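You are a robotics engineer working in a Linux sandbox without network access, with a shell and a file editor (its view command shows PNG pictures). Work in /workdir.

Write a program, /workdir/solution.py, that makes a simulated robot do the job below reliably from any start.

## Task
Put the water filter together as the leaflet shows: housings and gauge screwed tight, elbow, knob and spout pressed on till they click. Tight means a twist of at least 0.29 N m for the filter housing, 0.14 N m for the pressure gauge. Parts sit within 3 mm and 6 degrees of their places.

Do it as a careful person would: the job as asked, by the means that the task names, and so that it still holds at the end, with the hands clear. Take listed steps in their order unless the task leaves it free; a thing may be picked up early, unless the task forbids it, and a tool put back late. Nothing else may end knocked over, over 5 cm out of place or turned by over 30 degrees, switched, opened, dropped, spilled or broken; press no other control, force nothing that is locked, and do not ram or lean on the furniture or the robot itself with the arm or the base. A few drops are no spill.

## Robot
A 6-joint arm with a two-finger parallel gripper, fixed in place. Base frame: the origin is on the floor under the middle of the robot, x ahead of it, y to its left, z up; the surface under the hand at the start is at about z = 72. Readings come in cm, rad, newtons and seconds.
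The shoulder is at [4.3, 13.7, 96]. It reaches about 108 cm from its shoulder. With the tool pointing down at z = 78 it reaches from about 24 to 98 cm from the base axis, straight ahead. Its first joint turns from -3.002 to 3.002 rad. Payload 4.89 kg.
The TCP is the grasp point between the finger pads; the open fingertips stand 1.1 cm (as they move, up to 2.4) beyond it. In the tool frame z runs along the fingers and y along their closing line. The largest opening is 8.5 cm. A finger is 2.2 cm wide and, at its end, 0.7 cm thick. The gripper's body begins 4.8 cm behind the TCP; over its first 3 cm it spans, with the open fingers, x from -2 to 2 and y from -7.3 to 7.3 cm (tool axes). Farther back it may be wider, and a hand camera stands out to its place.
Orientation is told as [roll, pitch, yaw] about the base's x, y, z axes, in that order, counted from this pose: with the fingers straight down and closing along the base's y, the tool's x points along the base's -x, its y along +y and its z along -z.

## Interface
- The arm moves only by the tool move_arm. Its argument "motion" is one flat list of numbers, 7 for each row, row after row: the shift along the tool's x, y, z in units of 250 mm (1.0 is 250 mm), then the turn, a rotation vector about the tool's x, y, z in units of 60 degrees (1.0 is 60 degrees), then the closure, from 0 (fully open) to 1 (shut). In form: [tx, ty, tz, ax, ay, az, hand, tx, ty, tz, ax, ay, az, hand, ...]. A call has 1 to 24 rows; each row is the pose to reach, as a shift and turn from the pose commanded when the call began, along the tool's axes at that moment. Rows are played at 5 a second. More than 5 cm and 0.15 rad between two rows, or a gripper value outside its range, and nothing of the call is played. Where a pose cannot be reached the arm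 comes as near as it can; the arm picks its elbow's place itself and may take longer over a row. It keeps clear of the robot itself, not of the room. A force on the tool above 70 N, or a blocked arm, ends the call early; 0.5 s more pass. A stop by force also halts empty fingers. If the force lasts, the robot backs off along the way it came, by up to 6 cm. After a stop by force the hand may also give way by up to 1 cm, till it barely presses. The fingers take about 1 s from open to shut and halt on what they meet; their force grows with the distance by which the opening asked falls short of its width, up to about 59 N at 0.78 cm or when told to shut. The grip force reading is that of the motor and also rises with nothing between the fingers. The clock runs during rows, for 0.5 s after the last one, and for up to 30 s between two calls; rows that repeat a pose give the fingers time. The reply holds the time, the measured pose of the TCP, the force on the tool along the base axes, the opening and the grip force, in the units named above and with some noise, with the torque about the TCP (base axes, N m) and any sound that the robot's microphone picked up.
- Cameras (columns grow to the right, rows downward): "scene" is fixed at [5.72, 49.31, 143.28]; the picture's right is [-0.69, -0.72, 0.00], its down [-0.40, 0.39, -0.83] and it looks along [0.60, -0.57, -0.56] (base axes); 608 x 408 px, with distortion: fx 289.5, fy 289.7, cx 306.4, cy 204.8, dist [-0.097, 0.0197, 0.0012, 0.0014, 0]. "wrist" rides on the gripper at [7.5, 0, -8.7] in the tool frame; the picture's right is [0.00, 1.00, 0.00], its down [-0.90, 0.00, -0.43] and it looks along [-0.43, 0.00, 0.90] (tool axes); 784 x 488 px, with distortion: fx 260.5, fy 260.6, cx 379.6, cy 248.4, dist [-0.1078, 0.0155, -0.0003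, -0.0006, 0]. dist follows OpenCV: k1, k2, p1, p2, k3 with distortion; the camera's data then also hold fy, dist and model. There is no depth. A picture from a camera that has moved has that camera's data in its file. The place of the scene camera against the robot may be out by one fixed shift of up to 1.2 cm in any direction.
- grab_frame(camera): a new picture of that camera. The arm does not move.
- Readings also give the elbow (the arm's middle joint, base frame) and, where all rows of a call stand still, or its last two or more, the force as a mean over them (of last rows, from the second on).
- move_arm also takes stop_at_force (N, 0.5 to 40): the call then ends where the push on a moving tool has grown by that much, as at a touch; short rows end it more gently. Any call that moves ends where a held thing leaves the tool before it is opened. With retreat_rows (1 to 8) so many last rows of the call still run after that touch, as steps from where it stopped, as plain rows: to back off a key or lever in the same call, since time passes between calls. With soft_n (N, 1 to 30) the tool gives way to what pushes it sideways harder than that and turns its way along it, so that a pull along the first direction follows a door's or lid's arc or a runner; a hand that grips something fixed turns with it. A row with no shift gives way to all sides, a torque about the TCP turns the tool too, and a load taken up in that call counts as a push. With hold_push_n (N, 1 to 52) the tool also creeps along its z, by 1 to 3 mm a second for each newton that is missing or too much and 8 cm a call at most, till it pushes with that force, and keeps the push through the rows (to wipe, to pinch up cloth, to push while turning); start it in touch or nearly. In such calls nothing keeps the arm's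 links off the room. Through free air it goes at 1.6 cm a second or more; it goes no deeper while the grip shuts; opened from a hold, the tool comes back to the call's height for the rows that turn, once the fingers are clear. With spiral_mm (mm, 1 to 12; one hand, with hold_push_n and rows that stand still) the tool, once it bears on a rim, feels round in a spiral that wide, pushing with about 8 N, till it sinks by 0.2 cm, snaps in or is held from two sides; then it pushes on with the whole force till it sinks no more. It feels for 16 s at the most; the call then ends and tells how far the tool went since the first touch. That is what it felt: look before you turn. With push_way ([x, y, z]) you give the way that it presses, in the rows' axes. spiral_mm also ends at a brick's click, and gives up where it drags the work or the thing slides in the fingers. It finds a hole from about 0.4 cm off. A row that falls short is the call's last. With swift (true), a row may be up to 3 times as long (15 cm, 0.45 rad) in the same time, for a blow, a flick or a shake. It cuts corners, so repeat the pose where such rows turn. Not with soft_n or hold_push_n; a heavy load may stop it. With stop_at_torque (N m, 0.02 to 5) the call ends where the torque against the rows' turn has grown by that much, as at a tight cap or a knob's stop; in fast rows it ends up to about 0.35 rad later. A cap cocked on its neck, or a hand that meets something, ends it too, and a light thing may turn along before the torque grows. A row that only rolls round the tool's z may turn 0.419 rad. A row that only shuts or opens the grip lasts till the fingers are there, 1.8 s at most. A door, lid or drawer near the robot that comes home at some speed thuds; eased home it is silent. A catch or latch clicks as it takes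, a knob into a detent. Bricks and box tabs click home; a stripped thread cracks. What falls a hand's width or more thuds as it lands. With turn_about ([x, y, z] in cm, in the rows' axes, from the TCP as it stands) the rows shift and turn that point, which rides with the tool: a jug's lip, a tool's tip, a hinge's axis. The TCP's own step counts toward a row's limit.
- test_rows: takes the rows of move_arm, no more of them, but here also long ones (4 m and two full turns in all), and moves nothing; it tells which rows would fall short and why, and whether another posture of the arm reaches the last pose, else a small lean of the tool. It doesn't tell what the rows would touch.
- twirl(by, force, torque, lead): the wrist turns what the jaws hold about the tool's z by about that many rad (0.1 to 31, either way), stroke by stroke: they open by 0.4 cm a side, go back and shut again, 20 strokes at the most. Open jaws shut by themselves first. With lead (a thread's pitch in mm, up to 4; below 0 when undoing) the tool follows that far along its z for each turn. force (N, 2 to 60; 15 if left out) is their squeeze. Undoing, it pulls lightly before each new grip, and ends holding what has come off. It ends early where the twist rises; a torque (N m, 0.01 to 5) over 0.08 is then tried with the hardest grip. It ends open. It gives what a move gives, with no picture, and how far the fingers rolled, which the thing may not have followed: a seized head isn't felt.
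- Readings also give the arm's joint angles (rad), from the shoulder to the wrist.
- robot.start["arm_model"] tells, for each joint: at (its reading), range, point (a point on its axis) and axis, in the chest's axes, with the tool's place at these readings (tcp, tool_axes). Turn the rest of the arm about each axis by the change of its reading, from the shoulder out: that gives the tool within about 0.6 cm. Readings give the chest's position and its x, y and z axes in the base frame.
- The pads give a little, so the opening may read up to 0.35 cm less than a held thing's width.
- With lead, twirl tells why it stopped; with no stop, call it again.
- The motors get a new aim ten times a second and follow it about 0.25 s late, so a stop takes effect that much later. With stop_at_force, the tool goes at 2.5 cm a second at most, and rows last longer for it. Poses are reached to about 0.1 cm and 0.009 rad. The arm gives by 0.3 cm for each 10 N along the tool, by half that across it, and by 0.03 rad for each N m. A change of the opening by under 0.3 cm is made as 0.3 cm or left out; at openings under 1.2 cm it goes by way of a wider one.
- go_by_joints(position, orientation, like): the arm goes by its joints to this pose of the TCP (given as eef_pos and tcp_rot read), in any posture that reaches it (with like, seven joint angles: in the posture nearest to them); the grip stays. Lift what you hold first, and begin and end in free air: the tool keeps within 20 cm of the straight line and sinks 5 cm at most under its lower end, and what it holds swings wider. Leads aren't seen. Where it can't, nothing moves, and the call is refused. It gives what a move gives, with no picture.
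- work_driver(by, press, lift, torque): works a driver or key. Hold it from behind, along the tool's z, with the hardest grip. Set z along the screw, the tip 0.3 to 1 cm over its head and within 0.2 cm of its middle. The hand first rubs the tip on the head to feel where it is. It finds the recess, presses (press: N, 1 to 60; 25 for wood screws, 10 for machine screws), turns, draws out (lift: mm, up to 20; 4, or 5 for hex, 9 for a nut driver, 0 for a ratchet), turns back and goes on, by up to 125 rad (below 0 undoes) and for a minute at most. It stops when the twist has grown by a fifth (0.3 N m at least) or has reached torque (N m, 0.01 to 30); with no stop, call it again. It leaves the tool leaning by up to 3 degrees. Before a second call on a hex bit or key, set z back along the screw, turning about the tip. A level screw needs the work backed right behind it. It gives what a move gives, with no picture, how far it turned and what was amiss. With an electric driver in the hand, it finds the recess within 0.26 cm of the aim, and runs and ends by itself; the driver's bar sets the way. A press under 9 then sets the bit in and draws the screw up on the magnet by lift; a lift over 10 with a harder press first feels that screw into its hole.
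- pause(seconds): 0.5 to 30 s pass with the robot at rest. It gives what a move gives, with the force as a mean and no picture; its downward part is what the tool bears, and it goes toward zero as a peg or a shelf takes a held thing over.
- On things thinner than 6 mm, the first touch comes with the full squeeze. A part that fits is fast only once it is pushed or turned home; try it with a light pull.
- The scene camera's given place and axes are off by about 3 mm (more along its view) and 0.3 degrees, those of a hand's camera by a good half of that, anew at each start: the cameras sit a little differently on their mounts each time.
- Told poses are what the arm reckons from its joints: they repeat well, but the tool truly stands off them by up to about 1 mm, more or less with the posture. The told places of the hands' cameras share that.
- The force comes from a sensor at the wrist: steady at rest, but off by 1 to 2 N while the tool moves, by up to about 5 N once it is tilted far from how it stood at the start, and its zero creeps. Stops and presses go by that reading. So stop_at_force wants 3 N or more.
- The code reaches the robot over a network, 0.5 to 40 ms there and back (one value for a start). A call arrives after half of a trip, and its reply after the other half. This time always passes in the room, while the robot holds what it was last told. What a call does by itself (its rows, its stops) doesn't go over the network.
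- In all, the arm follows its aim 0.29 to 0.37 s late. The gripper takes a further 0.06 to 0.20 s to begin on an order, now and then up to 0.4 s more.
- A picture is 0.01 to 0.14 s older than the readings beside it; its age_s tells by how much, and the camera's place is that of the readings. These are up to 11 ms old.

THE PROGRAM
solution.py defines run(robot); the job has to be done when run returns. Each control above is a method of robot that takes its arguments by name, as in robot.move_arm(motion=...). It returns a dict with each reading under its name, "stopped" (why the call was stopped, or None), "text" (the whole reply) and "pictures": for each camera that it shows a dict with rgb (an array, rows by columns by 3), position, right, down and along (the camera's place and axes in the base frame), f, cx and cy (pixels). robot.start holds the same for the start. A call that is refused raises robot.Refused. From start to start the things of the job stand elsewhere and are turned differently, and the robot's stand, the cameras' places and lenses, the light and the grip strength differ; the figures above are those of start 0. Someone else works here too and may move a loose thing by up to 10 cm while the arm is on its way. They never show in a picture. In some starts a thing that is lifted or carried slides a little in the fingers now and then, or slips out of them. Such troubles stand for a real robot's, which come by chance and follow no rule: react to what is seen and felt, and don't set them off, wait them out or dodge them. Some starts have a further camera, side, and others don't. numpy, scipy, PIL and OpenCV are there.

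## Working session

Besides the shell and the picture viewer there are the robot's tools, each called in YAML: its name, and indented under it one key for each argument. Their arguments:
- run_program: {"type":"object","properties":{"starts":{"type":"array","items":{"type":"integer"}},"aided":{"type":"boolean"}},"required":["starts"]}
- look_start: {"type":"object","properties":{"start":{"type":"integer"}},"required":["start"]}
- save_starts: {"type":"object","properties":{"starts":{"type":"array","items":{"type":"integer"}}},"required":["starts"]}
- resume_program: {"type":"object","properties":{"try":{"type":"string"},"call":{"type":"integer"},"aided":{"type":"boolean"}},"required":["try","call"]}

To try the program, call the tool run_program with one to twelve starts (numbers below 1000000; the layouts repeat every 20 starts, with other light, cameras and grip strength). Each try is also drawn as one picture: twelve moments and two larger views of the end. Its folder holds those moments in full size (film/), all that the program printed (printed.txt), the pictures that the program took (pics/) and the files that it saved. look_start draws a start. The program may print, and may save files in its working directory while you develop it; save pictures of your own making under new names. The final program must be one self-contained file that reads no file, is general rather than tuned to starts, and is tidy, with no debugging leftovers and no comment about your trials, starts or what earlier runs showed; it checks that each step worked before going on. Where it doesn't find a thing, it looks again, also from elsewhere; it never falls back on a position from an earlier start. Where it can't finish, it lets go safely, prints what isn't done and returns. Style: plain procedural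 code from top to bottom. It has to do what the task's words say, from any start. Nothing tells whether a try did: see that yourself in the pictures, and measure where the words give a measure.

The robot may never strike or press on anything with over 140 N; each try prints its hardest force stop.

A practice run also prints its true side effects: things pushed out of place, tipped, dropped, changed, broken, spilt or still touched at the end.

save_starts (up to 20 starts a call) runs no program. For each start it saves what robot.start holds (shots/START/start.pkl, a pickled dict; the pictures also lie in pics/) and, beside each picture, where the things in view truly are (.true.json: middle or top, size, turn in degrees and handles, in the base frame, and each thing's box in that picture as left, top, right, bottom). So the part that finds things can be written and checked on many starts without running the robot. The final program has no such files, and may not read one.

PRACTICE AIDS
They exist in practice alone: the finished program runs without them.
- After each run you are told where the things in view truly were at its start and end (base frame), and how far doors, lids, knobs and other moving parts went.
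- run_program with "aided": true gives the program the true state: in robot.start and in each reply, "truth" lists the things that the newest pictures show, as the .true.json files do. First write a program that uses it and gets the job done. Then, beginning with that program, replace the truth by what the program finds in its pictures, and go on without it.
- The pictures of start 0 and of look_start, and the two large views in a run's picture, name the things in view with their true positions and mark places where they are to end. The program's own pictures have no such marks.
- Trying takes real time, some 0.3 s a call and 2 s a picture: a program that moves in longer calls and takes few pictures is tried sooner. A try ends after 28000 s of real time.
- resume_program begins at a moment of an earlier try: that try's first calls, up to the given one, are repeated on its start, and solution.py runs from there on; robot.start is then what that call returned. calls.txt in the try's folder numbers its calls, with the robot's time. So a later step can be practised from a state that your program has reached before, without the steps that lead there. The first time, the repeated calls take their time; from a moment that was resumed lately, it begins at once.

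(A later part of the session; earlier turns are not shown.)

```bash
cd /workdir && cat src/b_arm.py src/e_move.py src/f_look.py
```

```text
# ---------------------------------------------------------------- the arm's shape and reach

SHOULDER = np.array([6.0, 0.0, 96.0])
UPPER_ARM, FOREARM, SIDE_OFFSET, WRIST_LINK, WRIST_TO_TCP = 42.5, 39.2, 13.3, 10.0, 24.2
ROLL_LIMIT = 2.98
FULL_OPENING = 8.5
DOWN = np.diag([-1.0, 1.0, -1.0, 1.0])


def tip_depth(opening):
    """How far the fingertips stand beyond the TCP."""
    return 1.1 + 5.7 * (np.sqrt(1 - ((opening / 2 - 0.5) / 5.7) ** 2) - 0.755)


@lru_cache(maxsize=None)
def hand_spheres(opening):
    """Rows of x, y, z and radius in the tool frame: fingers first, then the body and the camera."""
    tip, inner = tip_depth(opening), opening / 2
    finger = [(x, inner + y, tip, 0) for x in (-1.1, 0, 1.1) for y in (0, 0.7)]
    for back, radius in ((0.4, 0.38), (0.95, 0.45), (1.55, 0.54), (2.25, 0.63), (3.0, 0.7)):
        finger += [(x * (1.1 - radius), inner + radius, tip - back, radius) for x in (-1, 0, 1)]
    joint = np.array([inner + 2.3, tip - 4.9])
    knuckle = np.array([5.45 + 0.15 * opening, -6.75 - 0.38 * opening])
    for y, z in [(inner + 1.2, tip - 4.0), *np.linspace(joint, knuckle, 4)]:
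        finger += [(x, y, z, 0.9) for x in (-0.45, 0.45)]
    for y, z in np.linspace((inner + 0.9, tip - 5.2), (1.3, -8.0), 3):
        finger += [(x, y, z, 1.0) for x in (-1, 1)]
    body = [(0, y, z, 2.0) for y in (-1.8, 0, 1.8) for z in (-6.8, -9.2)]
    body += [(x, y, -11.3, 1.0) for x, y, _ in circle(12) * 2.75]
    body += [(0, 0, z, 4.0) for z in (-14.5, -17.5, -21.0, -24.2)]
    body += [(x, y, z, 0.7) for x in (6.8, 9.3) for y in (-0.7, 0.7) for z in (-8.8, -11.1)]
    body += [(8.0, 0, -10.0, 1.6), (5.0, 0, -12.0, 1.3), (-4.4, 0, -9.5, 1.3), (-4.4, 0, -11.7, 1.3)]
    body += [(-5.25, y, z, 0.5) for y in (-0.85, 0.85) for z in (-8.65, -10.6, -12.55)]
    return np.array(finger + [(x, -y, z, r) for x, y, z, r in finger] + body, float)


def posture(poses):
    """Inverse kinematics of the elbow-up posture: reachability, joint angles and spheres on the arm."""
    wrist = poses[:, :3, 3] - WRIST_TO_TCP * poses[:, :3, 2] - SHOULDER
    span = np.maximum(np.hypot(wrist[:, 0], wrist[:, 1]), SIDE_OFFSET + 1)
    pan = np.arctan2(wrist[:, 1], wrist[:, 0]) - np.arcsin(SIDE_OFFSET / span)
    ahead, left = np.c_[np.cos(pan), np.sin(pan), 0 * pan], np.c_[-np.sin(pan), np.cos(pan), 0 * pan]
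    local = np.stack([ahead, left, 0 * ahead + Z], 1) @ (poses @ DOWN)[:, :3, :3]
    pitch, roll = np.arctan2(local[:, 0, 2], local[:, 2, 2]), -np.arctan2(local[:, 1, 0], local[:, 1, 1])
    out = np.sqrt(span ** 2 - SIDE_OFFSET ** 2) - WRIST_LINK * np.cos(pitch)
    rise = wrist[:, 2] + WRIST_LINK * np.sin(pitch)
    bend = np.arccos(np.clip((out ** 2 + rise ** 2 - UPPER_ARM ** 2 - FOREARM ** 2) / (2 * UPPER_ARM * FOREARM), -1, 1))
    lift = np.arctan2(out, rise) - np.arctan2(FOREARM * np.sin(bend), UPPER_ARM + FOREARM * np.cos(bend))
    reachable = (bend > 0.3) & (out > 24) & (abs(roll) < ROLL_LIMIT)
    elbow = SHOULDER + UPPER_ARM * (np.sin(lift)[:, None] * ahead + np.cos(lift)[:, None] * Z)
    joint = SHOULDER + out[:, None] * ahead + rise[:, None] * Z
    links = [elbow + (joint - elbow) * share for share in (0, 0.4, 0.6, 0.8)]
    links += [joint + side * left for side in (-2.0, 2.0, 7.5, SIDE_OFFSET)]
    links.append((joint + SIDE_OFFSET * left + wrist + SHOULDER) / 2)
    return SimpleNamespace(reachable=reachable, pan=pan, bend=bend, roll=roll, links=np.stack(links, 1))


LINK_RADII = np.array([7.0, 4.5, 4.5, 4.5, 4.5, 4.5, 4.5, 4.8, 4.5])


# ---------------------------------------------------------------- moving

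ROWS_PER_CALL, ROW_SHIFT, ROW_TURN, ROW_ROLL = 24, 4.5, 0.14, 0.4
ABOVE_LOOSE_PARTS = 87.0
CHANCE = np.random.default_rng(0)


class Setback(Exception):
    """Something did not work out; the program recovers and tries the step again."""


def tool_pose(place, spin=0.0, lean=np.zeros(3)):
    return shift(*place) @ turn(lean) @ turn(spin * Z) @ DOWN


def lean_and_spin(pose):
    lean = unit(np.cross(-Z, pose[:3, 2])) * np.arccos(np.clip(-pose[2, 2], -1, 1))
    return lean, heading(turn(-lean) @ pose @ DOWN)


def leg(start, end, step=ROW_SHIFT):
    """Poses on the straight way, with the wrist rolling the way round that its joint allows."""
    (lean, spin), (end_lean, end_spin) = lean_and_spin(start), lean_and_spin(end)
    joints = posture(np.array([start, end]))
    sweep = np.diff(joints.pan - joints.roll)[0]
    sweep += wrap(end_spin - spin - sweep)
    way, tilt = end[:3, 3] - start[:3, 3], end_lean - lean
    count = int(max(np.linalg.norm(way) / step, (np.linalg.norm(tilt) + abs(sweep)) / ROW_TURN)) + 1
    return np.array([tool_pose(start[:3, 3] + share * way, spin + share * sweep, lean + share * tilt)
                     for share in np.arange(1, count + 1) / count])


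def note(reply):
    arm.reply = reply
    arm.measured = shift(*reply["eef_pos"]) @ turn(Rotation.from_euler("xyz", reply["tcp_rot"]).as_rotvec()) @ DOWN
    arm.heard += str(reply.get("heard", ""))
    return reply


def holding():
    return arm.reply["gripper_width"] > arm.opening + 0.12


def play(poses, **limits):
    """Sends the poses as rows. Returns whether they ran to their end, or False if one of the limits ended them."""
    for first in range(0, len(poses), ROWS_PER_CALL):
        chunk = np.array(poses[first:first + ROWS_PER_CALL])
        steps = np.linalg.inv(arm.pose) @ chunk
        rows = np.c_[steps[:, :3, 3] / 25, Rotation.from_matrix(steps[:, :3, :3]).as_rotvec() / (np.pi / 3),
                     np.full(len(steps), 1 - arm.opening / FULL_OPENING)]
        reply = note(arm.robot.move_arm(motion=rows.ravel().tolist(), **limits))
        fell_short = "out of reach" in reply["text"]
        arm.pose = arm.measured if reply["stopped"] or fell_short or "hold_push_n" in limits else chunk[-1]
        if arm.held and not holding():
            arm.held = None
            raise Setback("the part slipped out of the fingers")
        if "left the tool" in (reply["stopped"] or ""):
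            return play(leg(arm.pose, poses[-1], 1.0), **limits)
        if fell_short or (reply["stopped"] and not limits):
            raise Setback(reply["stopped"] or "a pose was out of reach")
        if reply["stopped"]:
            return False
    return True


def move(goal, step=ROW_SHIFT):
    play(leg(arm.pose, goal, step))


def settle(goal):
    """Goes to a pose in free air and takes out what the arm stands off it."""
    play([*leg(arm.pose, goal), goal])
    if np.linalg.norm(arm.measured[:3, 3] - goal[:3, 3]) > 0.1 or abs(arm.measured - goal)[:3, :3].max() > 0.01:
        arm.pose = arm.measured
        play([*leg(arm.pose, goal), goal])


def feel(goal, force=4.0, step=0.15):
    """Moves gently toward the goal. Returns whether the tool met something on the way."""
    return not play(leg(arm.pose, goal, step), stop_at_force=force)


def press_down(poses, force, **limits):
    """Plays the poses while the tool bears straight down with this force."""
    play(poses, hold_push_n=force, push_way=(-arm.pose[2, :3]).tolist(), **limits)


def upward_force():
    return arm.reply["contact_force"][2]


def ease_off(zero, rest):
    """Rises till the tool presses down with no more than the given force."""
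    if upward_force() - zero > rest + 1.5:
        move(shift(z=0.03 * (upward_force() - zero - rest)) @ arm.pose)


def set_opening(opening):
    if abs(opening - arm.opening) > 0.01:
        arm.opening = opening
        play([arm.pose])


def floors():
    return [block((*world.low, 0), (*world.high, TABLE))] + [tray[0] for tray in world.trays] + base_solids()[:1]


def obstacles(but=None):
    (front, right), (back, left) = world.low, world.high
    walls = [block((front - 50, right - 20, 0), (back + 20, right + 0.7, 200)),
             block((back - 0.3, right, 0), (back + 20, left + 50, 200))]
    parts = [part for part in world.parts if part is not but and part is not arm.held]
    return (walls + world.leaflet + [solid for tray in world.trays for solid in tray[1:]] + base_solids()[1:]
            + solids_of(parts + [part for part in fitted() if part.kind not in ["seal"]]))


def moving_spheres(opening, part=None):
    """Spheres on the hand and points on the part that it holds, in the tool frame."""
    load = outline_points(placed(part.grip, SHAPES[part.kind])) if part else np.zeros((0, 3))
    load = load[::len(load) // 150 + 1]
    return np.vstack([hand_spheres(round(opening, 1)), np.c_[load, np.zeros(len(load))]])


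def places_of(spheres, poses):
    return np.einsum("nij,kj->nki", poses[:, :3, :3], spheres[:, :3]) + poses[:, None, :3, 3]


def clearance(poses, spheres, solids):
    """For each pose the least gap between the arm and the solids; far below zero where it is out of reach."""
    joints = posture(poses)
    gaps = np.c_[distance(places_of(spheres, poses), solids, 7.0) - spheres[:, 3],
                 distance(joints.links, solids) - LINK_RADII - 1]
    return np.where(joints.reachable, gaps.min(1), -9)


def routes(start, goal):
    """The plain ways over the top, each a list of waypoints."""
    return [[goal]] + [[shift(*max(height - end[2, 3], 0) * Z - pull * unit((end[:3, 3] - SHOULDER) * (1, 1, 0))) @ end
                        for end in (start, goal)] + [goal]
                       for height, pull in product((80, 83, 87, 91, 95, 99, 103, 107), (0, 6, 14))]


def roundabout_route(start, goal):
    up, down = (shift(*CHANCE.uniform((-6, -4, 0), (1, 6, 16)) * (CHANCE.random() < 0.5 or Z)) for _ in range(2))
    return [up @ start, tool_pose(CHANCE.uniform((50, -15, 96), (75, 25, 112)), CHANCE.uniform(-2, 2)), down @ goal, goal]


def travel(goal):
    """Goes to the goal by the cheapest of the routes that keep clear of all that is known.

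    The empty hand goes high over the loose parts; a part is carried low, with room below it in case it slides.
    """
    spheres, solids = moving_spheres(arm.reply["gripper_width"], arm.held), obstacles() + floors()
    least = min(0.8, clearance(np.array([arm.pose, goal]), spheres, solids).min() - 0.15)
    plain, best_cost, best = routes(arm.pose, goal), np.inf, None
    for index, route in enumerate(plain + [roundabout_route(arm.pose, goal) for _ in range(200)]):
        if best and index >= len(plain):
            break
        poses = np.vstack([[arm.pose]] + [leg(a, b, 1.5) for a, b in zip([arm.pose] + route, route)])
        steps, joints = np.diff(poses[:, :3, 3], axis=0), posture(poses)
        lowest = (places_of(spheres, poses)[1:, :, 2] - spheres[:, 3]).min(1)
        toll = 0.1 * (lowest - TABLE) if arm.held else 3 * (lowest < ABOVE_LOOSE_PARTS)
        cost = np.linalg.norm(steps, axis=1).sum() + toll @ np.linalg.norm(steps[:, :2], axis=1)
        if cost < best_cost and joints.reachable[1:].all() and abs(np.diff(joints.roll)).max() < 1:
            gaps = clearance(poses[1:], spheres, solids)
            cost += 6 * np.maximum((4.5 if arm.held else 2.5) - gaps, 0).sum()
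            if cost < best_cost and gaps.min() > max(least, -1):
                best_cost, best = cost, route
    if best is None:
        raise Setback("no clear way was found")
    for waypoint in best[:-1]:
        if abs(waypoint - arm.pose).max() > 0.01:
            move(waypoint, 3.0 if arm.held else ROW_SHIFT)
    settle(goal)


# ---------------------------------------------------------------- looking

SURVEY_PLACES = [(61, -18), (61, 10), (61, 36), (78, 33), (80, 8), (80, -18)]
SURVEY_HEIGHT = 106.0
USUAL_SPOTS = [(-12, -36), (12, -36), (-6, 30)]
FURTHER_SPOTS = [(-26, 28), (16, 34), (8, 8), (8, -8), (18, -24), (0, -46), (-26, -36), (-24, -4)]
SURE_ON_SEAT = {"spout": 0.72}


def look():
    camera = arm.robot.grab_frame(camera="wrist")["pictures"]["wrist"]
    return make_view(camera, told_pose(camera) @ np.linalg.inv(arm.camera_seat), arm.reply["gripper_width"])


def look_from(pose):
    travel(pose)
    return look()


def look_past_fingers(pose):
    """Shut fingers hide the least; they shut only where they have room."""
    travel(pose)
    set_opening(0)
    return look()


def visible_share(view, targets, solids):
    sight = targets + np.arange(1.5, 25, 0.7)[:, None, None] * unit(camera_pose(view)[:3, 3] - targets)
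    free = (sample(view.hand, project(view, targets), 1) == 0) & (distance(sight, solids, 1.0).min(0) > 0.2)
    return free.mean()


def viewpoints(targets, count, but=None, height=92.0):
    """Tool poses that show the target points unhidden, from near by and from different sides."""
    spot, solids, options = targets.mean(0), obstacles(but), []
    for x, y, spin in product((-12, -5, 2, 9, 16), (-14, -7, 0, 7, 14), np.array([0, -50, 50, -100, 100]) * DEG):
        pose = tool_pose((spot[0] + x, spot[1] + y, height), spin)
        view = SimpleNamespace(**{**vars(world.sample_view), "told": pose @ arm.camera_seat})
        eye, along = view.told[:3, 3], view.told[:3, 2]
        if unit(spot - eye) @ along > 0.75:
            nearness = 25 / np.linalg.norm(spot - eye)
            options.append((pose, unit(spot - eye), visible_share(view, targets, solids) ** 2 * nearness * (1 - 0.08 * abs(spin))))
    gaps = clearance(np.array([option[0] for option in options]), np.vstack([moving_spheres(0), moving_spheres(7)]), obstacles())
    options, chosen = [option for option, gap in zip(options, gaps) if gap > 2], []
    for _ in range(count if options else 0):
        chosen.append(max(options, key=lambda option: option[2] * min(
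            [0.9] + [np.linalg.norm(option[1] - other[1]) for other in chosen])))
    return sorted([option[0] for option in chosen], key=lambda pose: heading(pose @ DOWN))


def look_around(targets, count, but=None, height=92.0):
    return [look_past_fingers(pose) for pose in viewpoints(targets, count, but, height)]


def look_at_spots(spots):
    """One view of each of these spots on the table, which are given from the base."""
    return [view for x, y in spots
            for view in look_around(apply(world.base, circle(8) * 9 + (x, y, TABLE + 1)), 1, height=96)]


def missing_kinds():
    kinds = [step.kind for step in STEPS[len(world.done):]]
    for part in world.parts:
        kinds.remove(part.kind)
    return sorted(kinds, key=FINDING_ORDER.index)


def find_missing(views):
    for kind in missing_kinds():
        part = find_part(kind, views, world.parts, world.low, world.high)
        world.parts += [part] if part else []


def survey():
    """Looks over the whole table and finds the room, the base and all loose parts."""
    views = [look_past_fingers(tool_pose((x, y, SURVEY_HEIGHT))) for x, y in SURVEY_PLACES]
    world.sample_view = views[0]
    learn_colour_cast(views)
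    world.base = find_base(views)
    find_room(views)
    find_trays(views)
    views += calibrate_camera()
    world.base_as_seen, _ = base_from_above()
    views += look_at_spots(USUAL_SPOTS)
    world.parts = find_on_seat(STEPS[len(world.done)], views) if world.seat_tried else []
    find_missing(views)
    find_missing(views)
    if missing_kinds():
        find_missing(views + look_at_spots(FURTHER_SPOTS))


def on_seat(part, step):
    offset = apply(np.linalg.inv(world.base @ step.home), part.pose[:3, 3])
    return part.kind == step.kind and np.hypot(*offset[:2]) < 0.8 and -0.4 < offset[2] < 1.8 and part.pose[2, 2] > 0.9


def find_on_seat(step, views):
    """A list of the step's part if it sits on its seat, else an empty one."""
    lean = PARKED_LEAN if step.kind == "spout" else np.eye(4)
    heights = [LANDING[step.kind]] if step.kind in PRESSED else [LANDING[step.kind], step.home[2, 3]]
    yaws = np.arange(0, 360, 4) * DEG if step.kind in KEYED else [0.0]
    parts = [SimpleNamespace(kind=step.kind, pose=seat_pose(step, height, yaw) @ lean)
             for height, yaw in product(heights, yaws)]
    parts.sort(key=lambda part: -agreement(PATCHES[guise(part)], part.pose, views, [view.hand for view in views]))
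    for part in parts[:10]:
        part.merit = fit_resting(part, views, world.leaflet + base_solids()[:1] + solids_of(fitted()), 0.5)
    parts = [part for part in parts[:10] if part.merit > SURE_ON_SEAT.get(step.kind, 0.6) and on_seat(part, step)]
    return sorted(parts, key=lambda part: part.merit)[-1:]


def base_from_above():
    """The base's pose as it shows from one and the same place over it, and how surely."""
    place = apply(world.base, (-2, 0, 103))
    view = look_past_fingers(tool_pose((min(place[0], 86), *place[1:])))
    return fit_base(world.base, [view], 0.6)


def follow_base():
    """The base is loose and creeps while it is worked on."""
    seen, support = base_from_above()
    if support < 0.3 or np.linalg.norm((seen - world.base_as_seen)[:3, 3]) > 0.7:
        raise Setback("the base is not where it was")
    world.base, world.base_as_seen = seen @ np.linalg.inv(world.base_as_seen) @ world.base, seen


def calibrate_camera():
    """Views of the base's marks with the hand turned each way tell how the camera sits on it."""
    poses = [tool_pose(apply(world.base, (x, y, 94)), spin * DEG)
             for x, y, spin in ((-3, -6, -95), (-6, 0, -45), (-7, 0, 0), (-6, 0, 45), (-3, 6, 95), (-14, 0, 150))]
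    gaps = clearance(np.array(poses), moving_spheres(0), obstacles())
    views = [look_from(pose) for pose, gap in zip(poses, gaps) if gap > 2]
    world.base, _ = fit_base(world.base, views, 0.6, calibrate=not world.done)
    return views


def around(part):
    """The solids that may hide some of this part."""
    return world.leaflet + base_solids() + solids_of([other for other in world.parts if other is not part] + fitted())


def find_near(part, views, radius):
    step, others = STEPS[len(world.done)], [other for other in world.parts if other is not part]
    if on_seat(part, step):
        return (find_on_seat(step, views) or [None])[0]
    return find_part(part.kind, views, others, centre(part)[:2] - radius, centre(part)[:2] + radius, [part.pose])


def still_there(part, views, view):
    """Refines the part's pose with one more view and tells whether that view bears it out."""
    before, others = centre(part), around(part)
    fit_resting(part, views + [view], others, 0.4)
    hidden = visible_share(view, spread_points(part), others) < 0.3
    shows = agreement(PATCHES[guise(part)], part.pose, [view], masks_for(part, [view], others)) > 0.35 * part.score
    return np.linalg.norm(centre(part) - before) < 0.6 and (shows or hidden)


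def spread_points(part):
    points = outline_points(solids_of([part]))
    return points[::len(points) // 24 + 1]


def inspect(part):
    """Looks at a loose part from near by and brings its pose up to date. Returns the views."""
    for _ in range(3):
        views, before = look_around(spread_points(part), 3, part), centre(part)
        found = find_near(part, views, 12) if views else None
        if not found:
            break
        vars(part).update(vars(found))
        if np.linalg.norm(centre(part) - before) < 4:
            evidence = MOUTH_EVIDENCE.get(part.kind)
            if evidence and evidence(part, views, masks_for(part, views, around(part))) < 0:
                part.pose = part.pose @ about(middle(part.kind), np.pi * X)
            sunk = floor_under(spread_points(part)).min() - lowest_point(part.kind, part.pose)
            part.pose = shift(z=np.clip(sunk - 0.12, 0, 0.2)) @ part.pose
            return views
    raise Setback(f"the {part.kind} is not where it was")
```

```bash
cd /workdir && cat src/g_grasp.py src/h_fit.py
```

```text
# ---------------------------------------------------------------- grasping

MOST_TILT = 57 * DEG
APPROACH, LIFT, PUSH = 5.0, 3.0, 3.3
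LEANS = np.array([0, 12, -12, 24, -24, 35, -35, 45, -45, 55, -55]) * DEG


def handle(point, width, squeeze, tube_axis=None, closing=None, cost=0.0, depth=1.1, slack=1.3):
    """A place to grip: across a tube from any side, or along one closing line. depth counts from the fingertips."""
    return SimpleNamespace(point=np.array(point, float), width=width, grip=max(width - squeeze, 0), opening=width + slack,
                           tube_axis=tube_axis, closing=closing, cost=cost, depth=depth)


HANDLES = {
    "seal": [handle(out * 2.53 + 0.25 * Z, 0.8, 0.8, closing=out, depth=0.17, slack=1.0) for out in circle(16)],
    "housing": [handle(height * Z, 5.6, 0.6, Z, cost=cost)
                for height, cost in ((11.3, 0.2), (9.3, 0), (3.6, 0.3), (1.6, 0.4))],
    "gauge": [handle(2.4 * Z, 4.0, 0.45, Z)],
    "knob": [handle(1.3 * Z, 3.0, 0.9, Z)],
    "elbow": [handle((0.65, 0, 2.4), 3.3, 0.9, closing=X), handle(1.8 * Z, 2.0, 0.9, closing=Y, cost=3.0)]
             + [handle((0.65, 0, height), 3.3, 0.9, closing=X, cost=1.5, slack=0.7) for height in (1.7, 2.4, 3.0)]
             + [handle((side, 0, 1.6), 3.2, 0.9, closing=Z, cost=1.5 + abs(side), slack=0.8) for side in (-0.6, 0, 0.7)],
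    "spout": [handle(10.4 * Z, 1.0, 1.0, closing=Y, slack=2.4), handle(1.6 * Z, 2.2, 0.9, Z)]
             + [handle(height * Z, 1.0, 1.0, Z, cost=height / 4) for height in (4.8, 7.5)]
             + [handle((a + b) / 2, 1.0, 1.0, unit(b - a), cost=2.5) for a, b in zip(HOOK[1::2], HOOK[2::2])],
    **{kind: [handle(8.4 * Z, 3.9, 0.4, Z), handle(7.0 * Z, 3.9, 0.4, Z, cost=0.2)] for kind in CARTRIDGES},
}


def awkwardness(poses):
    joints, tilt = posture(poses), np.arccos(np.clip(-poses[:, 2, 2], -1, 1))
    cost = 0.8 * tilt ** 2 + 0.06 * abs(joints.roll) + ramp(abs(joints.roll), 2.4, 3.0) + ramp(-joints.bend, -0.6, -0.3)
    return np.where(joints.reachable & (tilt < MOST_TILT), cost, np.inf)


def alike(pose, other):
    """Whether two tool poses put the fingers in about the same places."""
    return np.linalg.norm((pose - other)[:3, 3]) < 1.8 and abs(pose[:3, 1] @ other[:3, 1]) > 0.92


def grasps(part, holds):
    """All ways to hold the part where it is, the handiest first."""
    found = []
    for hold in holds:
        if hold.closing is None:
            axis = part.pose[:3, :3] @ hold.tube_axis
            level = unit(np.cross(axis, Z if abs(axis[2]) < 0.97 else world.base[:3, 0]))
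            closings = [turn(angle * axis)[:3, :3] @ level for angle in YAWS]
        else:
            closings = [sign * part.pose[:3, :3] @ hold.closing for sign in (1, -1)]
        for closing, lean in product(closings, LEANS[:1] if part.kind == "seal" else LEANS):
            if abs(closing[2]) < 0.7:
                along = turn(lean * closing)[:3, :3] @ unit(closing * closing[2] - Z)
                pose = shift(*apply(part.pose, hold.point) + (hold.depth - tip_depth(hold.width)) * along)
                pose[:3, :3] = np.transpose([np.cross(closing, along), closing, along])
                up = unit(Z - closing * closing[2])
                found += [SimpleNamespace(hold=hold, pose=shift(*rise * up) @ pose, cost=hold.cost + rise + closing[2] ** 2)
                          for rise in ((0,) if part.kind == "seal" else (0, 0.25, 0.5, 0.75, 1.0))]
    for grasp, cost in zip(found, awkwardness(np.array([grasp.pose for grasp in found])) if found else []):
        grasp.cost += cost + 2 * sum(alike(grasp.pose, failed) for failed in world.failed_grasps)
        grasp.relative = np.linalg.inv(part.pose) @ grasp.pose
    return sorted((grasp for grasp in found if grasp.cost < np.inf), key=lambda grasp: grasp.cost)


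def crampedness(pose, hold, rise, solids):
    """Cost of the open hand's way along its fingers to this pose, and of the closed hand's way straight up from it."""
    opened, closed = moving_spheres(hold.opening), moving_spheres(hold.width)
    if min(clearance(pose[None], spheres, floors())[0] for spheres in (opened, closed)) < 0.04:
        return np.inf
    gap = clearance(np.array([pose @ shift(z=-back) for back in np.linspace(0, APPROACH, 4)]), opened, solids).min()
    if gap > 0.2:
        gap = min(gap, clearance(np.array([shift(z=up) @ pose for up in np.linspace(0, rise, 4)]), closed, solids).min())
    return 3 * max(1.3 - gap, 0) ** 2 if gap > 0.2 else np.inf


def plan(part, goals, rise=LIFT, most_lean=np.pi, handles=slice(None)):
    """The best grasp that is clear both where the part is and at one of the goal poses, with that goal; or None."""
    solids, own = obstacles(but=part), solids_of([part])
    shape = outline_points(SHAPES[part.kind])
    goals = np.array([goal for goal in goals if distance(apply(goal, shape) + 0.3 * Z, solids, 1.0).min() > 0.1]).reshape(-1, 4, 4)
    best_cost, best = np.inf, None
    for grasp in grasps(part, HANDLES[part.kind][handles]) if len(goals) else []:
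        if grasp.cost > best_cost - 0.1:
            break
        lean = np.arccos(np.clip(-grasp.relative[2, 2], -1, 1))
        costs = awkwardness(goals @ grasp.relative) + (3 * lean if most_lean < np.pi else 0) + grasp.cost
        if lean > most_lean or costs.min() > best_cost - 0.1:
            continue
        way = np.array([grasp.pose @ shift(z=-back) for back in (0, 1.5, 3)])
        if clearance(way, moving_spheres(grasp.hold.opening), own).min() < 0.15:
            continue
        costs += crampedness(grasp.pose, grasp.hold, LIFT, solids)
        for index in np.argsort(costs):
            if not costs[index] < best_cost - 0.1:
                break
            cost = costs[index] + crampedness(goals[index] @ grasp.relative, grasp.hold, rise, solids)
            if cost < best_cost:
                best_cost, best = cost, (grasp, goals[index])
    return best


def back_away(length=APPROACH):
    move(arm.pose @ shift(z=-length))


def pick(part, grasp, views):
    set_opening(grasp.hold.opening)
    view, planned = look_from(grasp.pose @ shift(z=-APPROACH)), part.pose
    if not still_there(part, views, view):
        part.pose = planned
        if all(np.linalg.norm(centre(part) - place) > 0.6 for place in world.doubted_places):
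            world.doubted_places.append(centre(part))
            raise Setback(f"the {part.kind} seems to have moved")
    pose = part.pose @ grasp.relative
    if part.kind not in KEYED:
        swing = Rotation.align_vectors([part.pose[:3, 2]], [planned[:3, 2]])[0].as_rotvec()
        part.pose = about(centre(part), swing) @ shift(*centre(part) - apply(planned, middle(part.kind))) @ planned
        pose = part.pose @ grasp.relative
    settle(pose @ shift(z=-APPROACH))
    world.failed_grasps.append(pose)
    zero, extra = upward_force(), 0.35 if part.kind == "seal" else 0.0
    if feel(pose @ shift(z=-1.0), 5.0, 0.5) or feel(pose @ shift(z=extra), 3.5, 0.15):
        if apply(np.linalg.inv(pose), arm.pose[:3, 3])[2] < -0.4:
            back_away()
            raise Setback(f"the fingers met something on their way to the {part.kind}")
    ease_off(zero, 0.5)
    set_opening(grasp.hold.grip)
    if not (holding() and abs(arm.reply["gripper_width"] - grasp.hold.width) < 0.5):
        set_opening(grasp.hold.opening)
        back_away()
        raise Setback(f"the {part.kind} was not gripped")
    world.failed_grasps.clear()
    part.grip, part.hold = np.linalg.inv(arm.measured) @ part.pose, grasp.hold
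    part.grip[1, 3] -= apply(part.grip, grasp.hold.point)[1]
    arm.held, arm.heard = part, ""
    part.seen_grip, _ = grip_seen(look(), part.grip, np.array([0.3, 0, 0.3]), 0.06, 1.0)


def lift():
    move(shift(z=LIFT) @ arm.pose, 1.5)


def grip_seen(view, guess, slack, swing, reach):
    """Where the picture has the held part in the tool frame, and how surely; it moves only in the plane of the pads."""
    spread, name = np.r_[slack + 0.003, 0.001, swing, 0.001], guise(arm.held)
    pose, support = fit_shape(CUES[name], view.tool @ guess, [view], [view.hand], spread, reach, view.tool[:3, :3])
    return np.linalg.inv(view.tool) @ pose, support + agreement(PATCHES[name], pose, [view], [view.hand])


def check_grip(view):
    """Takes account of it if the held part has clearly slid down in the fingers since the last picture of it."""
    part, down = arm.held, unit(-view.tool[2, :3] * (1, 0, 1))
    fits = [grip_seen(view, shift(*drop * down) @ part.seen_grip, 0.1 * abs(down) + (0.04, 0, 0.04), 0.02, 0.25)
            for drop in np.arange(0, 4.1, 0.4)]
    seen, merit = max(fits, key=lambda fit: fit[1])
    if merit > max(fits[0][1] + 0.27, 0.65) and part.kind != "spout":
        drop = (apply(seen, middle(part.kind)) - apply(part.seen_grip, middle(part.kind))) @ down
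        part.grip, part.seen_grip = shift(*drop * down) @ part.grip, seen


def holding_at(pose):
    """The tool pose that puts the held part at this pose."""
    return pose @ np.linalg.inv(arm.held.grip)


def let_go(opening=None, retreat=APPROACH):
    part, arm.held = arm.held, None
    part.pose = arm.measured @ part.grip
    set_opening(opening or part.hold.opening)
    if retreat:
        back_away(retreat)


def set_down(goal):
    """Stands or lays the held part on the table."""
    lift()
    check_grip(look_from(holding_at(shift(z=LIFT) @ goal)))
    settle(holding_at(shift(z=LIFT) @ goal))
    if not feel(holding_at(shift(z=0.8) @ goal), 4.0, 0.5):
        feel(holding_at(shift(z=-1.5) @ goal), 3.0, 0.1)
    let_go()


def push_clear(part):
    """Pushes a low part a little way toward more room with the shut fingertips. Tells whether it could."""
    own, solids, spheres = solids_of([part]), obstacles(but=part), moving_spheres(0)
    points, body = outline_points(own), outline_points(own[:1])
    top, bottom = body[:, 2].max(), body[:, 2].min()
    hands = np.array([tool_pose(body.mean(0) * (1, 1, 0) + height * Z, spin, lean) @ shift(z=-tip_depth(0))
                      for height in (top - 0.8, max(top - 1.4, bottom + 0.5), (top + bottom) / 2)
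                      for spin in YAWS for lean in [0 * X, *circle(8) * 20 * DEG, *circle(8) * 40 * DEG]])
    ways = circle(16) * PUSH
    room = sum(distance(points + share * ways[:, None], solids + floors()[-1:]).min(1) for share in (0.3, 0.6, 1))
    room -= 3 * np.maximum(np.linalg.norm((centre(part) + ways - SHOULDER)[:, :2], axis=1) - 88, 0)
    for way in ways[np.argsort(-room + CHANCE.normal(0, 0.3, len(ways)))[:7]] if top < TABLE + 7 else []:
        poses = hands.copy()
        for _ in range(30):
            poses[clearance(poses, spheres, own) < 0.3, :3, 3] -= 0.3 * unit(way)
        gaps = np.min([clearance(shift(*offset) @ poses, spheres, solids + floors())
                       for offset in (0 * Z, way / 2, way, 2 * Z, APPROACH * Z)], 0)
        stand_off = np.linalg.norm((poses - hands)[:, :3, 3], axis=1)
        costs = np.where(gaps > 0.2, awkwardness(poses) + 0.3 / np.maximum(gaps, 0.2) + stand_off, np.inf)
        if costs.min() < np.inf:
            pose = poses[costs.argmin()]
            set_opening(0)
            travel(shift(z=APPROACH) @ pose)
            if feel(pose, 4.0, 0.3):
                move(shift(z=0.15) @ arm.pose)
            feel(shift(*way) @ arm.pose, 6.0, 0.3)
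            move(shift(*APPROACH * Z - 0.2 * way) @ arm.pose)
            part.pose = shift(*0.8 * way) @ part.pose
            return True
    return False


def free_places(part):
    """A few places on the bare table with room around them, near the middle of the arm's range."""
    points = grid(np.arange(48, world.high[0] - 12, 2), np.arange(world.low[1] + 18, world.high[1] - 12, 2), [TABLE])
    points = points.reshape(-1, 3)
    room = distance(points + 0.3 * Z, obstacles(but=part) + floors()[1:], 11.0)
    rating = np.where(room > 5, room - 0.4 * np.linalg.norm(points - (60, 5, TABLE), axis=1), -99)
    places = []
    while len(places) < 4 and rating.max() > -99:
        places.append(points[rating.argmax()])
        rating[np.linalg.norm(points - places[-1], axis=1) < 7] = -99
    return places


def table_poses(part, rests, yaws):
    return [shift(*place) @ resting(part.kind, rest, yaw) for place, rest, yaw in product(free_places(part), rests, yaws)]


def moved_poses(part):
    """Poses on free places in which the part rests just as it did."""
    return table_poses(part, [shift(*-part.pose[:3, 3]) @ part.pose], YAWS[::2])


def put_away():
    """Sets the held part down on a free place, or else where it was taken from."""
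    part, goals = arm.held, moved_poses(arm.held)
    costs = [awkwardness(holding_at(goal)[None])[0] + crampedness(holding_at(goal), part.hold, LIFT, obstacles())
             for goal in goals]
    set_down((goals + [part.pose])[np.argmin(costs + [99])])


# ---------------------------------------------------------------- fitting the parts

HOVER = 3.5
THREADS = {"housing": SimpleNamespace(pitch=0.3, torque=0.48, notch=1 * DEG, width=5.6, height=11.6, lean=0.0),
           "gauge": SimpleNamespace(pitch=0.175, torque=0.24, notch=3 * DEG, width=4.0, height=2.6, lean=20 * DEG)}


def mouth_height():
    return (arm.measured @ arm.held.grip)[2, 3]


def at_height(height):
    """The present tool pose, raised or lowered to put the held part's mouth at this height."""
    return shift(z=height - (arm.pose @ arm.held.grip)[2, 3]) @ arm.pose


def bring_over(step, yaw):
    """Carries the held part to just over its seat."""
    lift()
    hover = seat_pose(step, ENTRY[step.kind] + HOVER, yaw)
    check_grip(look_from(holding_at(hover)))
    settle(holding_at(hover))
    world.seat_tried = True


def aim_mouth(place):
    """Brings the held part's mouth to this place, as closely as the arm's play allows."""
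    for gain in (1.0, 0.6, 0.5):
        miss = place - (arm.measured @ arm.held.grip)[:3, 3]
        if np.linalg.norm(miss * (1, 1, 0.3)) < 0.07:
            return
        move(shift(*miss * (gain * 0.7, gain * 0.7, gain)) @ arm.pose)


def slide_on(step):
    """Lowers the held part onto its seat; where it catches on the rim, the tool feels round for the hole."""
    entry, rest = ENTRY[step.kind], LANDING[step.kind]
    low_enough = min((entry + rest) / 2, rest + 1.5)
    if not feel(at_height(entry + 0.35), 4.0, 0.4):
        aim_mouth(seat_pose(step, entry + 0.35)[:3, 3])
    for width in (6, 11, 0):
        for height, pace in ((max(entry - 0.6, rest), 0.12), (rest + 0.6, 0.5), (rest - 0.8, 0.12)):
            if mouth_height() > height + 0.1 and feel(at_height(height), 4.0, pace):
                break
        else:
            raise Setback(f"the {step.kind} has missed its seat")
        if mouth_height() < low_enough:
            return
        if width:
            press_down([arm.pose] * 2, 6, spiral_mm=width)
            if mouth_height() < low_enough or arm.heard:
                return
    raise Setback(f"the {step.kind} does not go onto its seat")


def push_seal_down(step):
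    """Pushes a seal that hangs on its neck down with the open fingers, which also feel where it ends."""
    set_opening(4.9)
    seated, good = seat_pose(step, BASE_TOP + 0.48 + tip_depth(4.9))[:3, 3], 0
    for spin in np.array([0, 90, 45, -45, 20, -70, -20, 70, 0, 90]) * DEG:
        travel(tool_pose(seated + 3.5 * Z, spin))
        feel(tool_pose(seated - 0.45 * Z, spin), 7.0, 0.25)
        good = good + 1 if abs(arm.measured[2, 3] - seated[2]) < 0.25 else 0
        back_away(3.5)
        if good == 2:
            return
    raise Setback("the seal is not on its seat")


def press_home(step):
    """Presses the held part down till it clicks; if nothing is heard, a light pull tells whether it is fast."""
    zero = upward_force()
    for _ in range(30):
        if arm.heard or upward_force() - zero > 48:
            break
        move(shift(z=-0.12) @ arm.pose)
    ease_off(zero, 4)
    if not arm.heard:
        ease_off(zero, 0)
        if not feel(shift(z=0.4) @ arm.pose, 6.0, 0.08):
            raise Setback(f"the {step.kind} does not click")


def twist():
    return arm.reply["moment"][2]


def on_thread(step, spin, turned):
    """The tool pose that holds a threaded part once it has been turned this far; it may lean away from the housings."""
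    thread = THREADS[step.kind]
    mouth = max(LANDING[step.kind] - thread.pitch * turned / (2 * np.pi), step.home[2, 3])
    pose = tool_pose(seat_pose(step, mouth + thread.height)[:3, 3], spin, apply(turn(spin * Z), -thread.lean * Y))
    return pose @ shift(z=1.1 - tip_depth(thread.width))


def free_sweep(step):
    """The widest range of spins, up to nearly half a turn, in which the hand has room around the seated part."""
    spins = heading(world.base) + np.arange(-170, 171, 2) * DEG
    poses = np.array([on_thread(step, spin, np.inf) for spin in spins])
    width = THREADS[step.kind].width
    gaps = np.minimum(*(clearance(poses, moving_spheres(opening), obstacles()) for opening in (width, width + 0.7)))
    ranges = [(first, last) for first in range(len(spins)) for last in range(first + 5, min(first + 81, len(spins)))
              if gaps[first:last + 1].min() > 0.6]
    if not ranges:
        raise Setback(f"there is no room to turn the {step.kind}")
    first, last = max(ranges, key=lambda ends: ends[1] - ends[0] - 0.01 * abs(sum(ends) - len(spins)))
    return spins[first], spins[last]


def stroke(step, start, end, slow=False, **limits):
    """Swings the hand between two states, each a spin and an angle that the part has been turned."""
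    pace = ROW_TURN if slow or THREADS[step.kind].lean else ROW_ROLL
    states = np.linspace(start, end, int(abs(end[0] - start[0]) / pace) + 2)
    return play([on_thread(step, *state) for state in states], **limits)


def loosen_grip(thread):
    """Opens the fingers and returns what the twist reads with nothing held."""
    set_opening(thread.width + 0.7)
    play([arm.pose] * 3)
    return twist()


def screw_home(step):
    """Runs the part down its thread in long strokes, then tightens it notch by notch while reading the twist."""
    thread = THREADS[step.kind]
    full = (LANDING[step.kind] - step.home[2, 3]) / thread.pitch * 2 * np.pi
    low, high = free_sweep(step)
    spin, limit, snug_until, zero, tight = high, world.turned + 1.5 * full, 0.0, None, False
    if np.linalg.norm((on_thread(step, high, 0) - arm.pose)[:3, 3]) > 3:
        set_opening(thread.width + 1.3)
        travel(on_thread(step, high, world.turned) @ shift(z=-APPROACH))
    settle(on_thread(step, high, world.turned))
    while not tight and world.turned < limit:
        turned = world.turned
        if spin < low + thread.notch:
            set_opening(thread.width + 0.7)
            stroke(step, (spin, turned), (high, turned))
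            spin, zero = high, None
        if turned < snug_until:
            zero = loosen_grip(thread) if zero is None else zero
            set_opening(thread.width - 0.9)
            angle = thread.notch
            stroke(step, (spin, turned), (spin - angle, turned + angle))
            resisting, tight = twist() - zero > 0.08, twist() - zero > thread.torque
        else:
            set_opening(thread.width - 0.45)
            free = full - 40 * DEG - turned
            angle, near_end, zero = min(spin - low, max(free, 30 * DEG)), free < 20 * DEG, None
            resisting = not stroke(step, (spin, turned), (spin - angle, turned + angle), near_end,
                                   stop_at_torque=0.12 if near_end else 0.3)
            if resisting:
                angle = (spin - lean_and_spin(arm.pose)[1] + 0.3) % (2 * np.pi) - 0.3
        spin, world.turned = spin - angle, turned + angle
        snug_until = world.turned + 12 * DEG if resisting else snug_until
    set_opening(thread.width + 0.7)
    back_away()
    if not tight or world.turned < full - np.pi / 2:
        raise Setback(f"the {step.kind} did not run down its thread")
```

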